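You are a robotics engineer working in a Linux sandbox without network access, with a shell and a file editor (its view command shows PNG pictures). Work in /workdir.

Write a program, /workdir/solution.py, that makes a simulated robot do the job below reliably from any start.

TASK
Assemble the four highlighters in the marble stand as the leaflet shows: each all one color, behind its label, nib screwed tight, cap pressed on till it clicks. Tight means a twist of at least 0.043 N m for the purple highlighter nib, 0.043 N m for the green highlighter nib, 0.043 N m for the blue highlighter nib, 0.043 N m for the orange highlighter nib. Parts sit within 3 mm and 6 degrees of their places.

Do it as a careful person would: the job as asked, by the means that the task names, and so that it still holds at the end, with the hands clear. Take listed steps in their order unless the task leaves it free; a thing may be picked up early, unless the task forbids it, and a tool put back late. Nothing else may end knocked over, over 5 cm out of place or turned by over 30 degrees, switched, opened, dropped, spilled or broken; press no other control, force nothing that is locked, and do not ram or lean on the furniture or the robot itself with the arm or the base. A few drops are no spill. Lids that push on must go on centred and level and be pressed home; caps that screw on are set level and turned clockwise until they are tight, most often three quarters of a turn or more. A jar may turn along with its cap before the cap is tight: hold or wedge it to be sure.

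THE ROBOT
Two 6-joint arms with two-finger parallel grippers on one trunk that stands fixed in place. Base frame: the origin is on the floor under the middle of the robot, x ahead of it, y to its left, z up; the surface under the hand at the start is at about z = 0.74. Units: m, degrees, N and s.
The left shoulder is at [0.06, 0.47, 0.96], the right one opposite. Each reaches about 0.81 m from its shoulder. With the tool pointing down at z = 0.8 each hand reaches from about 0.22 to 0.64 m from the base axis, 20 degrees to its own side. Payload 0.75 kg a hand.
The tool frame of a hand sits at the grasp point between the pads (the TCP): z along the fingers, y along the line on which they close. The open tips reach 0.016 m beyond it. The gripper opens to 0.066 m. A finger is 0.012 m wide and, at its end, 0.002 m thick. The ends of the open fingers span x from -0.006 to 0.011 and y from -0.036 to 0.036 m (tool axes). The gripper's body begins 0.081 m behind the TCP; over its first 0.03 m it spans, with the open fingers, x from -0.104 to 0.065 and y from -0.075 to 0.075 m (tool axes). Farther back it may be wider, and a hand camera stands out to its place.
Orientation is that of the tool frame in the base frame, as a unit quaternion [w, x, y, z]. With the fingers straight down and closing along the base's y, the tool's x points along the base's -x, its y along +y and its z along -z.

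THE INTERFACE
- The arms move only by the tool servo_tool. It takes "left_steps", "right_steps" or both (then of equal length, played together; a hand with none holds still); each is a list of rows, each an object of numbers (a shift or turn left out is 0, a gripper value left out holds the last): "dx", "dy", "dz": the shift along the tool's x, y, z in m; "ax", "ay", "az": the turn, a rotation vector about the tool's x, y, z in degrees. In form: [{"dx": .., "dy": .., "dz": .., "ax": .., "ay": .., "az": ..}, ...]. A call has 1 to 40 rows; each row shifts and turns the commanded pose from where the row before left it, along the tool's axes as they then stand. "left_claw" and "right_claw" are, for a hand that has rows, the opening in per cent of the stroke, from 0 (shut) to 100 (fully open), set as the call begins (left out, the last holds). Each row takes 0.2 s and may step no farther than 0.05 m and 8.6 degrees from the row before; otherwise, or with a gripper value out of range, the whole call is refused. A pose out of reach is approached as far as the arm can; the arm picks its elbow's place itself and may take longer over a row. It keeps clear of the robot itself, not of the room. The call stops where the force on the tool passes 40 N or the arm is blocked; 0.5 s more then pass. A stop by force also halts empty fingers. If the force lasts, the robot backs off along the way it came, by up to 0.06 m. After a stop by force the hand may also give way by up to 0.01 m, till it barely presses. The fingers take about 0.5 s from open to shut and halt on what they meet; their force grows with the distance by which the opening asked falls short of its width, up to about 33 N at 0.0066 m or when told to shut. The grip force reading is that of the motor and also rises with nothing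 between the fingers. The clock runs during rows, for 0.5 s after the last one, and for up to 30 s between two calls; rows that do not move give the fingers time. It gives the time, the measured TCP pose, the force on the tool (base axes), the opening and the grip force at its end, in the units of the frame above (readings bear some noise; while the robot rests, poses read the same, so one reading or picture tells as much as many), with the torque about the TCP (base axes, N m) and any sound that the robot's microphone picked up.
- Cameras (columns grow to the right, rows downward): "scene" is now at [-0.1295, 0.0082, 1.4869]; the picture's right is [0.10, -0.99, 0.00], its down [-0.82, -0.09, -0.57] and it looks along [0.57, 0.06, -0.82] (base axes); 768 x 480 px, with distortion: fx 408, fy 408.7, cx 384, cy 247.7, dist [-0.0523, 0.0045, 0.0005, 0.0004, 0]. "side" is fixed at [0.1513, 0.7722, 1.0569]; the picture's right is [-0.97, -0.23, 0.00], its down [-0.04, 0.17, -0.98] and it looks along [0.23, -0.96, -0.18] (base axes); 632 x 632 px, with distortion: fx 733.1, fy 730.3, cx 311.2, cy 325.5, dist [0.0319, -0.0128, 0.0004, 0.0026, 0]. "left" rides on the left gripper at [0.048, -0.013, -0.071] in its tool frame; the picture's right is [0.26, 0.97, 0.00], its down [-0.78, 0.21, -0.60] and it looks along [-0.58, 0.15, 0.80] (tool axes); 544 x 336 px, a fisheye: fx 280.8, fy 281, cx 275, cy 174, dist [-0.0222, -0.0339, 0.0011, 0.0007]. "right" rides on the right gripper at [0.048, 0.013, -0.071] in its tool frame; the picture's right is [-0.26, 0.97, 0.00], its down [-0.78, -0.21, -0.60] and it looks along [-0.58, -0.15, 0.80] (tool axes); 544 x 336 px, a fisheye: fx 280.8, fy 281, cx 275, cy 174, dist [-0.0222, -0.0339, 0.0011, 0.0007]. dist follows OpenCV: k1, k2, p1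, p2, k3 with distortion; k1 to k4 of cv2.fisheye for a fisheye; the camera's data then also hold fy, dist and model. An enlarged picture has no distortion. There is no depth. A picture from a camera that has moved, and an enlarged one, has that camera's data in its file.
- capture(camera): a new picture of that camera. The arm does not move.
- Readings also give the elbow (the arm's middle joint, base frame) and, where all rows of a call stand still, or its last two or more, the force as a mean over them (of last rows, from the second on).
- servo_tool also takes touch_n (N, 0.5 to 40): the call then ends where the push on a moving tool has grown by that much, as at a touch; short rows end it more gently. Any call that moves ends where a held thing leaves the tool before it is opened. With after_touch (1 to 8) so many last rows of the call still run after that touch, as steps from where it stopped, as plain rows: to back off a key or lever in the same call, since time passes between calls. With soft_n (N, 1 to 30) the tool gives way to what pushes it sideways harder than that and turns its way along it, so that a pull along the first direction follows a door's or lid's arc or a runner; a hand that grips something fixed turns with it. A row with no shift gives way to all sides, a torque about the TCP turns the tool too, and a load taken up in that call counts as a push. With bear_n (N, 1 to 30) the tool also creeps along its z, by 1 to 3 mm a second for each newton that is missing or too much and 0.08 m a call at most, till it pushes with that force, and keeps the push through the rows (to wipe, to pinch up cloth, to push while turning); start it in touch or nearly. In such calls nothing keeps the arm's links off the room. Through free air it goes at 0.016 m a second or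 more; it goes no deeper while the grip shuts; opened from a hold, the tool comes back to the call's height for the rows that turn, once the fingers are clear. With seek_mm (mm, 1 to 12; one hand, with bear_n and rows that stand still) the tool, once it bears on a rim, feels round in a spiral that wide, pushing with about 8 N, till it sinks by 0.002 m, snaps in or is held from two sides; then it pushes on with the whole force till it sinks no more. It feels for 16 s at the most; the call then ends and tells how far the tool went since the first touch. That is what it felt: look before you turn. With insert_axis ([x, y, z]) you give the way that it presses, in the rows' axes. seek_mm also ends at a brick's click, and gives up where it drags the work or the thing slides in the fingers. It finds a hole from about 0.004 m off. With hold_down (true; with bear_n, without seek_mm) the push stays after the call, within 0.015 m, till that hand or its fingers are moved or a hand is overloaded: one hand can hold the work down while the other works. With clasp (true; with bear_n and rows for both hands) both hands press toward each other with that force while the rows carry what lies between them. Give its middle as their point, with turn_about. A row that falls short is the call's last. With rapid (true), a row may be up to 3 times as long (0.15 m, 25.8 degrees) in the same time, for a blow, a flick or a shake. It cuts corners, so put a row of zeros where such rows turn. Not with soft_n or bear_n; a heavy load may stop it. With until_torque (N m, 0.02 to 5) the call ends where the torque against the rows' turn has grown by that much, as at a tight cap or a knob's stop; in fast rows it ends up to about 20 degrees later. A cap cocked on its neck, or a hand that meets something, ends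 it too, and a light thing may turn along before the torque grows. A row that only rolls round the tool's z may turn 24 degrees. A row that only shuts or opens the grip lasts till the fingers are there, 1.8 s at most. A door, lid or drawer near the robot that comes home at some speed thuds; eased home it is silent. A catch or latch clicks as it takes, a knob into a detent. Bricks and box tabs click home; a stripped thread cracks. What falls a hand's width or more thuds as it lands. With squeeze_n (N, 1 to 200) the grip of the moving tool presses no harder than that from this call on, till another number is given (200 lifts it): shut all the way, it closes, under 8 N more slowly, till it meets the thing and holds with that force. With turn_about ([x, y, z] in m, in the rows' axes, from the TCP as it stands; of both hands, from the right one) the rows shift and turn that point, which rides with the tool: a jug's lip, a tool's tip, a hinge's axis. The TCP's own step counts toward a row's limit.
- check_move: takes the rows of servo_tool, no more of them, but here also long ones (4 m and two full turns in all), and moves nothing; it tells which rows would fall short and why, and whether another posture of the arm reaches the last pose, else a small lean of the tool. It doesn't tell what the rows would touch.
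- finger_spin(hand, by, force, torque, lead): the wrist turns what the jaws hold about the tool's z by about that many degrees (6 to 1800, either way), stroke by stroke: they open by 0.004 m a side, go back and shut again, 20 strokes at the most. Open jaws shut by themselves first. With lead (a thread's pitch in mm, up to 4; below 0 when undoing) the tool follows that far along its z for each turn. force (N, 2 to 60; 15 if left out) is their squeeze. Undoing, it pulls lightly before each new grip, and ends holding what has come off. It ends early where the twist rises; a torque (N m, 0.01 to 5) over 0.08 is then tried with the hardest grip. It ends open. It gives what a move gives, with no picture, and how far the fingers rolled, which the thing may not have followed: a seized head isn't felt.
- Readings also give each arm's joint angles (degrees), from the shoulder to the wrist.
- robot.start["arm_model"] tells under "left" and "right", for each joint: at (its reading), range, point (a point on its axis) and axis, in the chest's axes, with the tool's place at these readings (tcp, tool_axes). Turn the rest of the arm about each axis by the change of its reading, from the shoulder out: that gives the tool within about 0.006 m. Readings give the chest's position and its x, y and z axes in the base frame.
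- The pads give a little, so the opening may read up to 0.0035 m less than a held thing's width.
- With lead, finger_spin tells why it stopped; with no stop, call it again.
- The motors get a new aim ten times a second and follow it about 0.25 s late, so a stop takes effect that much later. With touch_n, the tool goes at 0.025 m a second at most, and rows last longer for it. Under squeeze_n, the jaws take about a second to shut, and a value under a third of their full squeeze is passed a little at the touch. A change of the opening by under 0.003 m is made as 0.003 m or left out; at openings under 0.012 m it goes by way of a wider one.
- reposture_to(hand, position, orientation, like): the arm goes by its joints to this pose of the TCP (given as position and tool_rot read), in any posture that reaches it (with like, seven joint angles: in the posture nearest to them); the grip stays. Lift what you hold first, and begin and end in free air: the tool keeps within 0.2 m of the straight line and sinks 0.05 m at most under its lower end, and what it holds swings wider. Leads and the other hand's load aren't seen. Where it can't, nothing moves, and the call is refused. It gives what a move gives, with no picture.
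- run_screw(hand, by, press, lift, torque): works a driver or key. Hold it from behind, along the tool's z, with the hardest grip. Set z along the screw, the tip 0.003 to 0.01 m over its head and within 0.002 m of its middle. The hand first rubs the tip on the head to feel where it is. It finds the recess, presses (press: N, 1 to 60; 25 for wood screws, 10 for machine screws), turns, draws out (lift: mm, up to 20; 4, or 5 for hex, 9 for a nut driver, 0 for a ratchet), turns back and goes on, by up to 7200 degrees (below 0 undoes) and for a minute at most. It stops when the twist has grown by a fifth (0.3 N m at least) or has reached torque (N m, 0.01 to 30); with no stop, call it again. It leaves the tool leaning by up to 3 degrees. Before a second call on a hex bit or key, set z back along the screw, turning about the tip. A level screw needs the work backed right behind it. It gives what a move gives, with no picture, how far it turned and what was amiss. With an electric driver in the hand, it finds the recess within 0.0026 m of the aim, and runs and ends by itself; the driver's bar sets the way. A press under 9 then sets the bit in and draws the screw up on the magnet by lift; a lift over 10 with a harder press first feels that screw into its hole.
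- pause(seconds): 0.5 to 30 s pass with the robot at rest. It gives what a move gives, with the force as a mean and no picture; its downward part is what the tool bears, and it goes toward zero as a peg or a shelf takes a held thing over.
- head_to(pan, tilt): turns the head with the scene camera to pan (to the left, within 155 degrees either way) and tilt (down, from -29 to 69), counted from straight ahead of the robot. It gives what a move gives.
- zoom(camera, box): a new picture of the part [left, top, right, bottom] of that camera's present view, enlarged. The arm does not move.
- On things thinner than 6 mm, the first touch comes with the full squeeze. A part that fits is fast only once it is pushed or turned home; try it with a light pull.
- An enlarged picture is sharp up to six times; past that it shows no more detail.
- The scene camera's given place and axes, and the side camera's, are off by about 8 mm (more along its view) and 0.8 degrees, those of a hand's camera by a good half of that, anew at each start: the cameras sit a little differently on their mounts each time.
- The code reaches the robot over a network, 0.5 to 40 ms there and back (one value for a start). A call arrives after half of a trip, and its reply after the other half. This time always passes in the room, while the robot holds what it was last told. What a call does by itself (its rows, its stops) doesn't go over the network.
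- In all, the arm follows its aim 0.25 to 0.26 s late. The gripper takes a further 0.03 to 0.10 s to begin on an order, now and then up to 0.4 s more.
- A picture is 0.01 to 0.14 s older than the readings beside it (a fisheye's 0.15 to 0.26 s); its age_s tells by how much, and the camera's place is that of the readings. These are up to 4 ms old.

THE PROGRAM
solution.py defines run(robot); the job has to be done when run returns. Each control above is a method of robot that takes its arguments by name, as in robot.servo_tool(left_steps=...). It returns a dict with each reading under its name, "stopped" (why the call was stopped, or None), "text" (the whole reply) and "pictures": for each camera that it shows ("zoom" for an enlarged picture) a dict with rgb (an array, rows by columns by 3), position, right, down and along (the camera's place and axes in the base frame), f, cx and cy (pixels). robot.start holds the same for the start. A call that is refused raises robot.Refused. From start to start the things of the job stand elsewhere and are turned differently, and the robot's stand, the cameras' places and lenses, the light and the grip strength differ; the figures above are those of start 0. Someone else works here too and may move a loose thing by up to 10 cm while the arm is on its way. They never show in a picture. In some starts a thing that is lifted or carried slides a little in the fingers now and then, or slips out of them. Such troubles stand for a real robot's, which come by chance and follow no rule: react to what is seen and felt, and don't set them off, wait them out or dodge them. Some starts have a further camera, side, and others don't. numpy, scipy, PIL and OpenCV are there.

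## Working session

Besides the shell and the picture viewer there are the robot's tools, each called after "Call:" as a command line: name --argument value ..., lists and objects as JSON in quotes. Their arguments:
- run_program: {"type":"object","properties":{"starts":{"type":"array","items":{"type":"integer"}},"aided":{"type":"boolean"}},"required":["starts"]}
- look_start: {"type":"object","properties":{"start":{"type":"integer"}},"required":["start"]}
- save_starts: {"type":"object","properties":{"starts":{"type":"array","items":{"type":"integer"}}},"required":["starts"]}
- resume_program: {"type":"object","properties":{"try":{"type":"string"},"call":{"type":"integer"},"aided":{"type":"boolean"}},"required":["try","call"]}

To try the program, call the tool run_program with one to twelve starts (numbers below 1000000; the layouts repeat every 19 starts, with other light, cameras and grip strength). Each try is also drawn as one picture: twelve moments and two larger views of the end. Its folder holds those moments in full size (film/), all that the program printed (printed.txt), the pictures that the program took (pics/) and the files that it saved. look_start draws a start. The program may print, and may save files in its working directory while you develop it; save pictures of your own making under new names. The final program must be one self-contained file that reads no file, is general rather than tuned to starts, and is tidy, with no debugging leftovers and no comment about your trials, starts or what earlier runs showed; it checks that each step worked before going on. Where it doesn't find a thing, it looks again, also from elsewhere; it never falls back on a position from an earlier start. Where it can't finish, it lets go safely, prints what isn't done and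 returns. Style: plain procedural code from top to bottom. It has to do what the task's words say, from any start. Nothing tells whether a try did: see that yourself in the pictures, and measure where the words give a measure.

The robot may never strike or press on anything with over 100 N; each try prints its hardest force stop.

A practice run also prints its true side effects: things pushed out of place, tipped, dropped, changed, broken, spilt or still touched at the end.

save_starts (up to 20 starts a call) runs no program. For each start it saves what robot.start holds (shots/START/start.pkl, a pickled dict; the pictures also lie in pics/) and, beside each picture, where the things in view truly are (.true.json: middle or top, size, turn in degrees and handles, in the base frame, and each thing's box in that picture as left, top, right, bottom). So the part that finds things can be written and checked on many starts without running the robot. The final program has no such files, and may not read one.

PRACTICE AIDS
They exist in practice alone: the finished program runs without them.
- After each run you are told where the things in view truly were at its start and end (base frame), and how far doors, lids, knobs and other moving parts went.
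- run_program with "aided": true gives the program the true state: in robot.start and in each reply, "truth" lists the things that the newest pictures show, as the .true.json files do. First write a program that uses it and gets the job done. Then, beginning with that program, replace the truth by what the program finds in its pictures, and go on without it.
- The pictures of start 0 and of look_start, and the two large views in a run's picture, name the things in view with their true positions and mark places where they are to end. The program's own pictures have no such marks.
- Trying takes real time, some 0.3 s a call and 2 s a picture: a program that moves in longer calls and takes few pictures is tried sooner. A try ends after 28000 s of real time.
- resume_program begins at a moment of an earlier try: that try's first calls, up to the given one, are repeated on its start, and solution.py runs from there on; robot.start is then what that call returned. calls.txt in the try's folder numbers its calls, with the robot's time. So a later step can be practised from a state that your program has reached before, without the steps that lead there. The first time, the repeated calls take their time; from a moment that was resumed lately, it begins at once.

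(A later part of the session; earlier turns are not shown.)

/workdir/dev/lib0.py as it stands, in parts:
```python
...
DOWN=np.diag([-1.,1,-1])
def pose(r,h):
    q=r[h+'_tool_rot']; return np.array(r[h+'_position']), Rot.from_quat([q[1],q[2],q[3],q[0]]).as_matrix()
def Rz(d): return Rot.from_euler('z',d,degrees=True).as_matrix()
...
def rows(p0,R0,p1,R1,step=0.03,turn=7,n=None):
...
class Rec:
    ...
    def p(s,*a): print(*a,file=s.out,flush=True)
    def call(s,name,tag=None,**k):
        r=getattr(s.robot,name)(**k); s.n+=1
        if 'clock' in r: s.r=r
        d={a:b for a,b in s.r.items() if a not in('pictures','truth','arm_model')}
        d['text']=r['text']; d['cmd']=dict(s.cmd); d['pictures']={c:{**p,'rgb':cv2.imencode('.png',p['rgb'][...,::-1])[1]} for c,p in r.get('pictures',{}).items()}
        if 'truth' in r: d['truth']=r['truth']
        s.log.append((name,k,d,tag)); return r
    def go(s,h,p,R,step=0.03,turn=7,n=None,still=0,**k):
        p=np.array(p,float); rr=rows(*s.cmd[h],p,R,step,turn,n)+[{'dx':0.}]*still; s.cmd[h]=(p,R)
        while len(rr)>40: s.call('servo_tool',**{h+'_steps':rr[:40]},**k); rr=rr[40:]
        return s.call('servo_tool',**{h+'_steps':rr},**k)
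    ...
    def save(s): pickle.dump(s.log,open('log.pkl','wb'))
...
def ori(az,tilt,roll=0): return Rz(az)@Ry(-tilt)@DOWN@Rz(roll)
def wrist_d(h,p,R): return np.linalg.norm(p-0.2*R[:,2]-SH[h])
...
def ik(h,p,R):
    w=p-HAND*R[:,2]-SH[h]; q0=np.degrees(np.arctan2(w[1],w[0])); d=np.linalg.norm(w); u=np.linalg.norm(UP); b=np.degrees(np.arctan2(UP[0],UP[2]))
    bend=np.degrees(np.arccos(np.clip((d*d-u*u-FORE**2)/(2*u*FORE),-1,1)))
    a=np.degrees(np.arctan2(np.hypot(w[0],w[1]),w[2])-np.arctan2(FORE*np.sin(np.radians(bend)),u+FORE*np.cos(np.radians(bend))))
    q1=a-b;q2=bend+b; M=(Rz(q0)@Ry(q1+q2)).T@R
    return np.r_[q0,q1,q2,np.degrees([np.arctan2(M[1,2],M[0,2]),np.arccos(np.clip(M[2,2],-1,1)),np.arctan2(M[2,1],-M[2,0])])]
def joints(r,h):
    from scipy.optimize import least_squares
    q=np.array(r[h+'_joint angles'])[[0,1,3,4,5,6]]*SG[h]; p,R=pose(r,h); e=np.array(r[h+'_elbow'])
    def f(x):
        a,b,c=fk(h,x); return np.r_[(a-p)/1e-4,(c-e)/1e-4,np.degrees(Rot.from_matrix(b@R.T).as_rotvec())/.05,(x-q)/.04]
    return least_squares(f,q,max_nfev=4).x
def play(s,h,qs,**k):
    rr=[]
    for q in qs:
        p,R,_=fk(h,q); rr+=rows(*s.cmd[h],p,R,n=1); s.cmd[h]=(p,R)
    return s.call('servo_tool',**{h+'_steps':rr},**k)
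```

```bash
cd /workdir; cut -c1-330 runs/006_start0/log.txt; echo; grep -E '^(A|B|C)' runs/006_start1/log.txt | cut -c1-130
```

```text
q0 [ 45.13    31.072   85.2963 -15.5858  24.8837  21.9937] 0.4835069303999645 [-0.0465 -0.1925  0.1156  0.1938  0.517  -0.1096]
all 2 [1.9  1.78 0.99 1.49 2.1  1.73] [1.1, 1.1, 2.6] [0.1, -0.18, 0.07]
all 2 [1.95 1.79 1.33 1.47 2.1  1.9 ] [0.8, 1.5, 1.6] [0.03, -0.05, 0.04]
all 1.5 [1.72 1.82 1.32 1.52 2.01 1.51] [-1.6, -1.3, 0.2] [-0.14, 0.19, -0.05]
all 1 [1.14 1.87 1.15 1.05 1.74 1.11] [-3.2, -3.4, -2.5] [-0.12, 0.17, -0.07]
all 0.5 [0.58 1.9  0.53 1.   1.19 0.13] [-2.3, -1.3, -2.2] [-0.19, 0.21, -0.07]
all 0 [0.09 1.86 0.34 0.25 0.35 0.16] [0.0, 0.8, -3.8] [-0.17, 0.2, -0.09]
all -0.5 [-0.34  1.45 -0.1  -0.21 -0.2  -0.57] [-0.3, 0.2, -3.7] [-0.21, 0.17, -0.05]
all -1 [-0.87  0.92 -0.86 -0.91 -0.5  -0.7 ] [0.5, 0.3, -5.1] [-0.03, 0.06, -0.03]
all -1.5 [-1.4   0.33 -1.09 -0.88 -1.11 -1.89] [-0.6, 0.3, -3.1] [-0.16, 0.15, -0.1]
all -2 [-1.83 -0.24 -1.47 -1.71 -1.56 -1.96] [0.6, 1.2, -3.2] [-0.14, 0.21, -0.09]
all -2 [-1.85 -0.28 -1.5  -1.68 -1.6  -1.98] [1.2, 1.4, -3.2] [-0.15, 0.17, -0.12]
all -1 [-1.23 -0.32 -1.36 -0.65 -1.11 -1.88] [5.2, 4.9, -1.4] [0.1, -0.2, 0.13]
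all 0 [ 0.01 -0.31 -0.23 -0.6  -0.2   0.45] [0.7, -0.1, 1.7] [0.2, -0.16, 0.08]
all 1 [0.68 0.45 0.54 0.99 0.67 0.52] [0.6, 0.9, 2.7] [0.15, -0.18, 0.07]
all 2 [1.82 1.57 1.33 1.6  2.1  1.83] [1.3, 0.8, 1.7] [0.13, -0.18, 0.05]
all 0 [-0.06  1.66 -0.2   1.1   0.9  -1.09] [-1.6, -1.4, -1.8] [-0.14, 0.18, -0.13]
pause [-0.12  1.55 -0.51  1.1   0.86 -1.3 ]
pause [-0.15  1.52 -0.7   1.08  0.81 -1.29]
pause [-0.19  1.43 -0.73  1.11  0.78 -1.31]
pause [-0.19  1.34 -0.8   1.1   0.8  -1.28]
A [-0.1  -0.37 -0.18 -0.35  1.23 -0.07] [ 0.04  0.67 -0.19  0.61  0.36 -0.86] [-1.5 -0.  -6.7]
A [-0.26  1.97 -0.79  0.71  0.02 -0.54] [-0.    1.22 -0.22  0.1   0.4  -0.1 ] [ -0.8  -1.3 -12. ]
A [ 0.35 -0.3   0.11 -0.52  0.85  0.09] [-0.03  0.54 -0.19 -0.26  0.38 -0.01] [ 0.1 -1.3 -4.9]
A [ 0.08  2.1  -0.63  0.18 -0.46 -0.61] [-0.21  1.49 -0.47  0.45  0.35 -0.61] [  1.1  -1.7 -13.2]
A [-0.15 -0.37 -0.02  0.24  0.8  -0.26] [ 0.04  0.79  0.03 -0.03  0.12  0.11] [-1.2 -0.8 -8.9]
B [ 0.17  1.8  -0.3   0.2   0.21 -0.42] [ 0.08  0.22  0.2   0.19  0.39 -0.32] [-2.1 -1.2 -4.5]
B [ 0.09 -0.67  0.64  0.53  0.26 -0.2 ] [-0.08  0.21  0.29  0.55  0.16 -0.79] [-1.4 -1.8 -4.7]
B [-0.2   1.31 -0.78 -0.18  0.63 -0.18] [-0.03  0.75 -0.37  0.05  0.56 -0.31] [ 0.1 -0.8 -6.4]
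B [ 0.26 -0.49  0.17 -0.13  0.75 -0.47] [ 0.1   0.93 -0.18  0.68  0.18 -0.8 ] [-2.1  0.7 -9.1]
B [-0.07  1.76 -0.52 -0.17  0.24  0.21] [-0.17  0.81 -0.27  0.33  0.1  -0.27] [ 1.1 -0.9 -6.9]
C [-0.32  1.12  0.12  0.35  0.23 -0.21] [-0.04  1.01 -0.06  0.34  0.27 -0.69] [ -1.   -1.1 -10.8]
C [ 0.1  -0.52 -0.57 -0.13  0.68 -0.31] [-0.11  0.36 -0.24 -0.35  0.36 -0.02] [ 1.2 -1.3 -2.8]
C [-0.22  1.22  0.64  0.36 -0.38 -0.06] [-0.03  0.98 -0.22 -0.2   0.61  0.17] [ -0.1  -2.  -10. ]
C [ 0.19 -0.65 -0.28 -0.49  0.21  0.67] [-0.04  0.19 -0.24  0.13  0.41 -0.34] [ 0.3 -0.5 -1.2]
C [-0.05  2.14 -0.88  0.06  0.58 -0.15] [-0.02  1.43 -0.39  0.15  0.29 -0.25] [ -0.1  -0.4 -12.8]
0.5600889467027163 every row is in reach
0.5879947272981743 every row is in reach
0.6019608665739015 every row is in reach
0.6299167056034461 right hand would fall short: row 1 (row 1: joint 2 at its end (1 is at the shoulder); short by 0.027 m and 1.0 degrees; no clear posture reaches the last pose from here)

A [-0.01 -0.8   0.79 -0.33  0.53  0.52] [ 0.1   0.36 -0.15  0.62  0.56 -0.5 ] [-2.   0.2 -4.2]
A [-0.16  2.13 -0.9   0.98  0.19 -0.54] [ 0.01  1.71 -0.44  0.07  0.6   0.05] [ -0.7  -1.3 -16. ]
A [ 0.16  0.18  0.5   0.18  0.6  -0.18] [-0.1   0.46 -0.05  0.41  0.19 -0.3 ] [-0.4 -1.2 -4.9]
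A [ 0.22  2.12 -0.84  0.44  0.25 -0.79] [ 0.01  1.34 -0.11  0.83  0.18 -0.62] [ -1.7  -0.3 -14. ]
A [-0.28 -0.53  0.56  0.38  0.47 -0.16] [ 0.06  0.51 -0.23  0.35  0.57 -0.27] [-1.1 -0.5 -5.1]
B [ 0.18  2.12 -0.48  0.27 -0.15 -0.37] [-0.08  0.96 -0.35  0.2   0.35 -0.06] [ 0.3 -0.7 -8.3]
B [ 0.36 -0.63  0.31  0.61  0.13 -0.19] [-0.12  0.58 -0.29  0.86  0.54 -0.66] [-0.1 -1.  -5.6]
B [-0.19  1.67 -0.64  0.26  0.55 -0.44] [-0.05  0.76  0.03  1.05  0.35 -0.7 ] [-1.8 -1.  -9.3]
B [ 0.17 -0.74  0.54  0.57  0.36 -0.37] [0.06 0.52 0.03 0.27 0.18 0.09] [-1.6 -0.2 -6.2]
B [-0.09  1.92 -0.52  0.46  0.11 -0.15] [ 0.04 -0.03  0.16  0.86  0.4  -0.45] [-2.4 -0.4 -2.1]
C [-0.19  0.3   0.38  0.41  0.52 -0.03] [-0.15  0.35 -0.12  0.56  0.25 -0.52] [ 0.3 -1.1 -3.5]
C [ 0.06 -0.75 -0.54  0.83  0.62 -1.08] [-0.13  0.07  0.15  0.75  0.3  -0.71] [-0.9 -1.6 -2.7]
C [-0.32  0.95  0.    1.3   0.52 -0.94] [-0.16  0.85  0.1   0.2   0.3  -0.24] [ -0.4  -2.9 -10.2]
C [ 0.1  -0.58 -0.12  0.68  0.31 -0.45] [-0.13  0.24 -0.23  0.52  0.33 -0.32] [ 0.5 -0.7 -1.8]
C [-0.16  1.65  0.05  0.61  0.14 -0.46] [ 0.04  1.02 -0.07 -0.14  0.19  0.33] [ -0.9  -0.6 -10.5]
```

```bash
cd /workdir; cat dev/lib0.py > solution.py; cat >> solution.py <<'E'
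def run(robot):
    s=Rec(robot); rng=np.random.default_rng(1)
    h='right'
    s.go('left',[0.3,0.42,1.05],DOWN)
    R=ori(35,40); P=np.array([.54,-.03,.90]); s.go(h,P,R,still=2); q0=ik(h,P,R); s.p('q0',q0,wrist_d(h,P,R),joints(s.r,h)-q0)
    sg=np.array([1,1,-1,1,1,1])
    for d in list(np.arange(0,3,.1))+list(np.arange(3,-1.5,-.1)):
        play(s,h,[q0+d*sg]); s.p('all',round(d,2),*((joints(s.r,h)-q0)*sg).round(2))
    for j in range(6):
        e=np.eye(6)[j]
        for d in list(np.arange(-1.4,1.5,.1)):
            play(s,h,[q0+np.where(np.arange(6)<j,1.4,np.where(e>0,d,-1.4))*sg]); s.p('j%d'%j,round(d,2),*((joints(s.r,h)-q0)*sg).round(2))
    s.save()
E
```

```text
(no output)
```

Call:
run_program --starts '[0]'

```text
start 0: the program ran to its end; ended at 188 s after 251 calls; force stops 0; side effects: none; picture: runs/007_start0/film.png
truly, at the start (base frame, m): marble desk stand middle [0.507, -0.034, 0.758], turned -101.0 degrees; purple highlighter barrel middle [0.335, -0.151, 0.783], turned 5.0 degrees; purple ink cartridge middle [0.384, 0.018, 0.782], turned -90.0 degrees; green highlighter barrel middle [0.506, 0.211, 0.783], turned -115.0 degrees; green ink cartridge middle [0.384, -0.066, 0.782], turned -90.0 degrees; blue highlighter barrel middle [0.524, 0.107, 0.783], turned 180.0 degrees; blue ink cartridge middle [0.385, 0.06, 0.782], turned -90.0 degrees; orange highlighter barrel middle [0.346, 0.162, 0.783], turned -140.0 degrees; orange ink cartridge middle [0.384, -0.024, 0.782], turned -90.0 degrees; purple highlighter nib middle [0.457, -0.187, 0.761], turned -85.0 degrees; purple barrel cap middle [0.581, -0.304, 0.764], turned -99.0 degrees; green highlighter nib middle [0.407, -0.22, 0.749], turned -67.0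 degrees; green barrel cap middle [0.302, -0.271, 0.764], turned -105.0 degrees; blue highlighter nib middle [0.397, -0.135, 0.761], turned -108.0 degrees; blue barrel cap middle [0.404, -0.304, 0.764], turned -53.0 degrees; orange highlighter nib middle [0.461, -0.257, 0.761], turned -91.0 degrees
truly, at the end (base frame, m): marble desk stand middle [0.507, -0.034, 0.758], turned -101.0 degrees; purple highlighter barrel middle [0.335, -0.151, 0.783], turned 5.0 degrees; purple ink cartridge middle [0.384, 0.018, 0.782], turned -90.0 degrees; green highlighter barrel middle [0.506, 0.211, 0.783], turned -115.0 degrees; green ink cartridge middle [0.384, -0.066, 0.782], turned -90.0 degrees; blue highlighter barrel middle [0.524, 0.107, 0.783], turned 180.0 degrees; blue ink cartridge middle [0.385, 0.06, 0.782], turned -90.0 degrees; orange highlighter barrel middle [0.346, 0.162, 0.783], turned -140.0 degrees; orange ink cartridge middle [0.384, -0.024, 0.782], turned -90.0 degrees; purple highlighter nib middle [0.457, -0.187, 0.761], turned -85.0 degrees; purple barrel cap middle [0.581, -0.304, 0.764], turned -99.0 degrees; green highlighter nib middle [0.407, -0.22, 0.749], turned -67.0 degrees; green barrel cap middle [0.302, -0.271, 0.764], turned -105.0 degrees; blue highlighter nib middle [0.397, -0.135, 0.761], turned -108.0 degrees; blue barrel cap middle [0.404, -0.304, 0.764], turned -53.0 degrees; orange highlighter nib middle [0.461, -0.257, 0.761], turned -91.0 degrees
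```

```bash
cd /workdir; cat > dev/plot.py <<'E'
import numpy as np,cv2
COL=[(0,0,255),(0,160,0),(255,0,0),(0,160,220),(200,0,200),(160,160,0),(0,0,0),(120,120,120)]
def plot(series,w=900,h=380,title='',ylim=None):
    im=np.full((h,w,3),255,np.uint8)
    X=np.concatenate([s[0] for s in series]);Y=np.concatenate([s[1] for s in series])
    x0,x1=X.min(),X.max();y0,y1=ylim or (Y.min(),Y.max())
    f=lambda x,y:np.stack([50+(np.asarray(x)-x0)/(x1-x0+1e-12)*(w-60),h-20-(np.asarray(y)-y0)/(y1-y0+1e-12)*(h-40)],-1).astype(np.int32)
    st=10**np.floor(np.log10((y1-y0)/2+1e-12));st=st/2 if (y1-y0)/st<5 else (st*2 if (y1-y0)/st>12 else st)
    for y in np.arange(np.ceil(y0/st)*st,y1,st):
        a=f([x0,x1],[y,y]);cv2.line(im,tuple(a[0].tolist()),tuple(a[1].tolist()),(220,220,220));cv2.putText(im,'%.3g'%y,(2,int(a[0,1])+4),0,.4,(0,0,0))
    for x in np.linspace(x0,x1,7): cv2.putText(im,'%.4g'%x,(int(f(x,y0)[0])-15,h-4),0,.4,(0,0,0))
    for i,s in enumerate(series):
        p=f(s[0],s[1]);cv2.polylines(im,[p],False,COL[i%8],1,cv2.LINE_AA)
        for q in p: cv2.circle(im,tuple(q.tolist()),2,COL[i%8],-1)
        if len(s)>2: cv2.putText(im,s[2],(200+70*i,14),0,.45,COL[i%8])
    cv2.putText(im,title,(55,14),0,.45,(0,0,0));return im
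E
python3 - <<'E'
import sys;sys.path.insert(0,'/workdir/dev')
from plot import *
L=[l.split() for l in open('/workdir/runs/007_start0/log.txt')]
print(' '.join(L[0]))
A=np.array([l[1:] for l in L if l[0]=='all'],float);B=np.array([l[1:] for l in L if l[0][0]=='j'],float)
cv2.imwrite('/workdir/view/a.png',np.vstack([plot([(np.arange(len(M)),M[:,(j+1)%7],'j%d'%j) for j in range(7)],w=1200,h=450) for M in(A,B)]))
E
```

```text
q0 [ 44.3448 40.4946 68.2672 -11.321 32.1194 16.8082] 0.5321936163414279 [-0.0523 -0.0116 -0.1421 -0.0816 0.7608 0.2209]
```

View /workdir/view/a.png

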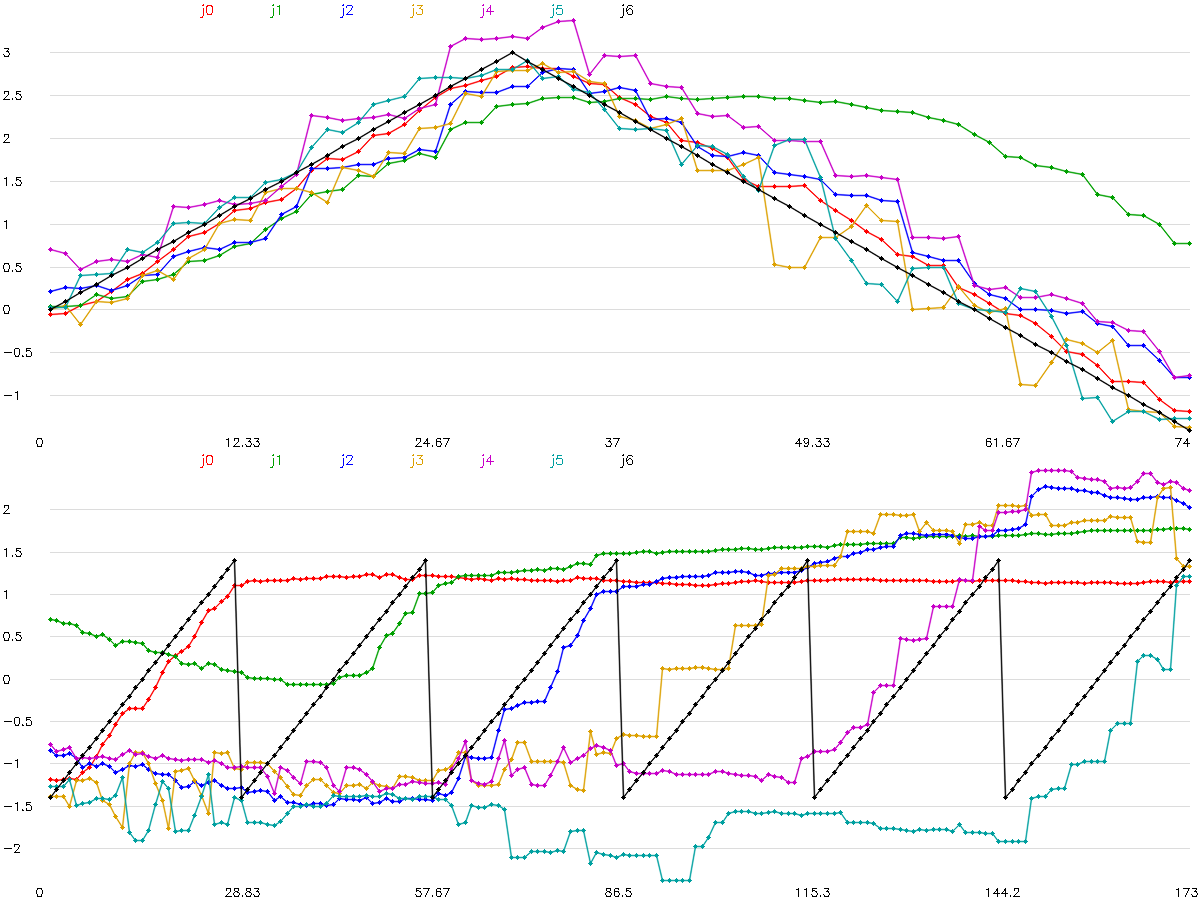

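```bash
cd /workdir; cat dev/lib0.py > solution.py; cat >> solution.py <<'E'
def run(robot):
    s=Rec(robot); rng=np.random.default_rng(1)
    h='right'
    s.go('left',[0.3,0.42,1.05],DOWN)
    def tip(p,R,R0): return p+R@R0.T@[0,0,-.04]
    def seq(poses):
        rr=[]
        for p,R in poses: rr+=rows(*s.cmd[h],p,R,n=1); s.cmd[h]=(p,R)
        s.call('servo_tool',right_steps=rr)
    for P0,R in [([.55,-.03,.88],ori(40,42)),([.42,-.12,.88],ori(20,20))]:
      A=Rz(np.degrees(np.arctan2(P0[1]+.47,P0[0]-.06)))
      for name in('plain','lift','liftslow','descend'):
        for rep in range(3):
            P=np.array(P0)+rng.uniform(-.01,.01,3); s.go(h,P+[0,0,.05],R); b=np.zeros(3); o=[]
            Rc=R
            for it in range(7):
                T=P+([0,0,.003*(6-it)] if name=='descend' else 0)
                if name in('plain','descend') or it==0: s.go(h,T+b,Rc,step=.015)
                elif name=='lift': seq([(T+b+[0,0,.035],Rc)]*2+[(T+b+[0,0,.015],Rc),(T+b,Rc)])
                else: seq([(T+b+[0,0,.035],Rc)]*2+[(T+b+[0,0,z],Rc) for z in(.02,.012,.008,.004,0)])
                p,Rm=pose(s.r,h); e=tip(p,Rm,R)-tip(T,R,R); b=b-e*(1 if it==0 else .8)
                if it==0: Rc=R@Rm.T@R; b=b+(Rm@R.T@[0,0,-.04]-[0,0,-.04])
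                o.append('%5.1f%5.1f%5.1f'%tuple(e@A*1e3))
            s.p(name.ljust(8),'|'.join(o),np.degrees(Rot.from_matrix(Rm@R.T).as_rotvec()).round(1))
    s.save()
E
```

```text
(no output)
```

Call:
run_program --starts '[0]'

```text
start 0: the program ran to its end; ended at 229 s after 193 calls; force stops 0; side effects: none; picture: runs/008_start0/film.png
truly, at the start (base frame, m): marble desk stand middle [0.507, -0.034, 0.758], turned -101.0 degrees; purple highlighter barrel middle [0.335, -0.151, 0.783], turned 5.0 degrees; purple ink cartridge middle [0.384, 0.018, 0.782], turned -90.0 degrees; green highlighter barrel middle [0.506, 0.211, 0.783], turned -115.0 degrees; green ink cartridge middle [0.384, -0.066, 0.782], turned -90.0 degrees; blue highlighter barrel middle [0.524, 0.107, 0.783], turned 180.0 degrees; blue ink cartridge middle [0.385, 0.06, 0.782], turned -90.0 degrees; orange highlighter barrel middle [0.346, 0.162, 0.783], turned -140.0 degrees; orange ink cartridge middle [0.384, -0.024, 0.782], turned -90.0 degrees; purple highlighter nib middle [0.457, -0.187, 0.761], turned -85.0 degrees; purple barrel cap middle [0.581, -0.304, 0.764], turned -99.0 degrees; green highlighter nib middle [0.407, -0.22, 0.749], turned -67.0 degrees; green barrel cap middle [0.302, -0.271, 0.764], turned -105.0 degrees; blue highlighter nib middle [0.397, -0.135, 0.761], turned -108.0 degrees; blue barrel cap middle [0.404, -0.304, 0.764], turned -53.0 degrees; orange highlighter nib middle [0.461, -0.257, 0.761], turned -91.0 degrees
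truly, at the end (base frame, m): marble desk stand middle [0.507, -0.034, 0.758], turned -101.0 degrees; purple highlighter barrel middle [0.335, -0.151, 0.783], turned 5.0 degrees; purple ink cartridge middle [0.384, 0.018, 0.782], turned -90.0 degrees; green highlighter barrel middle [0.506, 0.211, 0.783], turned -115.0 degrees; green ink cartridge middle [0.384, -0.066, 0.782], turned -90.0 degrees; blue highlighter barrel middle [0.524, 0.107, 0.783], turned 180.0 degrees; blue ink cartridge middle [0.385, 0.06, 0.782], turned -90.0 degrees; orange highlighter barrel middle [0.346, 0.162, 0.783], turned -140.0 degrees; orange ink cartridge middle [0.384, -0.024, 0.782], turned -90.0 degrees; purple highlighter nib middle [0.457, -0.187, 0.761], turned -85.0 degrees; purple barrel cap middle [0.581, -0.304, 0.764], turned -99.0 degrees; green highlighter nib middle [0.407, -0.22, 0.749], turned -67.0 degrees; green barrel cap middle [0.302, -0.271, 0.764], turned -105.0 degrees; blue highlighter nib middle [0.397, -0.135, 0.761], turned -108.0 degrees; blue barrel cap middle [0.404, -0.304, 0.764], turned -53.0 degrees; orange highlighter nib middle [0.461, -0.257, 0.761], turned -91.0 degrees
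```

```bash
cd /workdir; cat runs/008_start0/log.txt
```

```text
plain      2.1  0.2  6.7|  0.9  0.3 -0.4| -0.7  0.2 -3.3| -1.9  0.4 -4.2| -2.5  0.5 -3.4|  0.2 -0.1  1.3|  0.3 -0.3  1.5 [-0.4  0.3  0.1]
plain      1.6  1.9  6.9| -0.9 -0.3 -1.1| -1.3 -0.6 -3.1| -2.2 -0.7 -3.0|  0.3 -0.8  0.0|  0.4 -0.7  0.0|  0.5 -0.7  0.1 [-0.2  0.1 -0.4]
plain      0.7 -1.2  8.4|  0.2  0.0 -1.0|  0.1  0.1 -1.4| -0.3  0.2 -1.5| -0.4  0.3 -1.7| -1.0  0.4 -2.4| -1.9  0.6 -3.2 [-0.3  0.4 -0. ]
lift       1.8 -0.4  6.8| -0.2  0.3 -1.1|  0.4  1.1  1.3| -0.8  0.4  0.1| -0.0  0.3 -2.0|  0.0 -0.8 -0.1|  0.8 -1.2  0.0 [ 0.1 -0.1  0.3]
lift       2.5  0.9  7.0| -0.4 -0.2 -1.8| -1.2 -0.5  2.6|  1.7 -0.2 -0.9| -0.2 -0.5 -0.4| -1.7 -0.7 -0.8|  0.9 -0.5  0.0 [-0.1  0.1 -0.2]
lift       2.1  0.2  5.0| -0.9  0.9  1.4| -1.2 -0.1 -0.5| -1.0 -0.2  0.1|  1.6 -0.5 -1.6|  0.8 -1.0  1.0| -0.0 -0.7  1.3 [ 0.  -0.   0.1]
liftslow   0.2 -2.1  5.2|  0.5 -0.0  0.6| -0.0 -0.1 -0.1|  0.2  0.3 -0.5|  0.2  1.6 -0.3|  1.4  1.4  0.3|  0.0 -0.2 -0.5 [ 0.1 -0.1  0.1]
liftslow   1.5 -1.7  5.5| -0.6  0.4 -1.2|  1.6  1.4  0.6| -1.3  1.4 -0.8|  1.0  0.5 -0.0| -0.1  0.4 -0.5| -0.3 -0.2 -0.2 [ 0.2 -0.1  0.4]
liftslow   1.6  2.2  3.7| -0.4 -0.8 -0.2|  0.0 -1.5 -0.9|  0.3 -1.5  0.2|  0.9 -0.5 -0.0| -0.2 -0.3  0.2| -0.5 -0.4 -0.1 [ 0.1 -0.2 -0.7]
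descend   -0.6  1.1 -4.9| -0.3  0.1 -2.2| -0.2 -0.1  0.8|  1.1 -0.1  4.7|  1.9 -0.3  5.6|  0.9 -0.6  0.8| -0.0 -1.1  0.6 [ 0.4 -0.5 -0.2]
descend    2.2  1.6  3.7|  0.9 -0.0  0.2|  0.5  0.0 -0.7| -0.8  0.2  0.0| -1.1 -0.3 -0.7| -1.3 -0.6 -1.7| -2.0 -0.8 -2.6 [-0.4  0.2 -0. ]
descend    2.2 -1.4  4.0|  0.2 -0.6 -0.4| -0.2 -0.3 -0.2| -0.4 -0.1  0.1| -0.8  0.5 -0.0| -1.8  0.6 -3.4| -1.3  0.6 -1.5 [-0.2  0.3  0.2]
plain      2.5 -0.3  4.3|  0.8 -0.6  0.2|  0.0 -0.8 -1.4| -0.3 -0.5 -2.0| -0.4  0.2 -2.2| -1.7  0.3 -2.5| -2.4  0.3 -2.0 [-0.4  0.4 -0.3]
plain      1.8 -0.5  3.8|  1.0  0.5 -0.1|  0.2  0.9 -0.8| -0.2  0.8 -1.2|  0.0  0.4 -1.1| -0.1 -0.0 -1.5| -0.2  0.1 -1.7 [0.2 0.  0.1]
plain      2.7  0.8  5.2|  0.8 -0.4 -0.5|  0.5 -0.6 -1.3| -0.6 -0.7 -2.0| -0.8 -0.6 -2.2| -2.1 -0.7 -2.6| -3.0 -0.8 -2.7 [-0.7  0.5 -0.1]
lift       1.5 -0.8  5.8|  0.4  1.8 -1.1| -0.8  1.1 -0.5|  2.0 -0.3 -1.7| -0.4 -0.6  1.1| -0.8 -0.7  0.3|  1.1 -0.6  0.1 [0.3 0.  0.2]
lift       2.6 -0.3  4.6| -0.3 -0.2  1.2|  0.6  0.1 -0.4|  0.0  0.7 -1.1| -0.3  0.7  0.7|  0.4  0.1  0.0|  0.2 -0.2 -0.2 [ 0.   0.  -0.1]
lift       2.1  1.5  5.0|  1.5  0.1 -1.0| -1.0 -1.0  1.3| -1.6 -1.0 -0.0| -0.5 -0.8 -0.4|  1.5 -0.0 -0.5|  0.4  0.3  0.7 [ 0.2  0.  -0.3]
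liftslow   2.0 -1.7  5.0| -0.6  0.3 -0.1|  0.1  1.3 -0.3|  0.4  1.6  0.3| -0.0 -1.0 -0.1|  0.1 -1.1 -0.4|  0.1 -0.1 -0.4 [-0.1  0.1 -0.2]
liftslow   2.0  0.2  4.9|  0.3 -0.1 -0.3|  0.3 -0.1  0.2|  0.2 -0.3  0.7|  0.3 -0.7 -0.0|  0.0 -0.7  0.4| -0.6 -0.8  0.6 [-0.  -0.1 -0.5]
liftslow   2.1  1.0  5.3|  1.6 -0.9 -0.3|  0.1 -1.2  1.2|  0.2 -1.0 -0.5|  0.4 -0.9 -0.3| -0.7 -0.7  0.5|  0.5  0.3 -0.3 [-0.1 -0.2 -0. ]
descend    3.7 -1.2  5.9|  0.4 -1.4  0.3| -0.8 -0.7  0.4| -0.6  0.1 -0.9|  0.1  0.4 -0.2|  0.8  0.5 -0.1|  0.2  0.5  0.2 [-0.1 -0.  -0.2]
descend    1.2 -1.8  6.1|  1.2 -1.9 -0.4|  0.5  0.7 -0.6| -0.1  0.9  0.1|  0.1  0.9  0.9|  0.7  1.1 -0.6| -0.2  1.1 -0.0 [-0.  -0.   0.1]
descend    3.3 -0.2  5.2|  0.3 -0.3 -0.5|  0.7 -0.2 -0.2| -0.9 -0.5 -0.4| -0.7 -0.7  1.0| -1.4 -1.3 -0.4| -1.9 -1.0 -1.4 [-0.6  0.3 -0.2]
```

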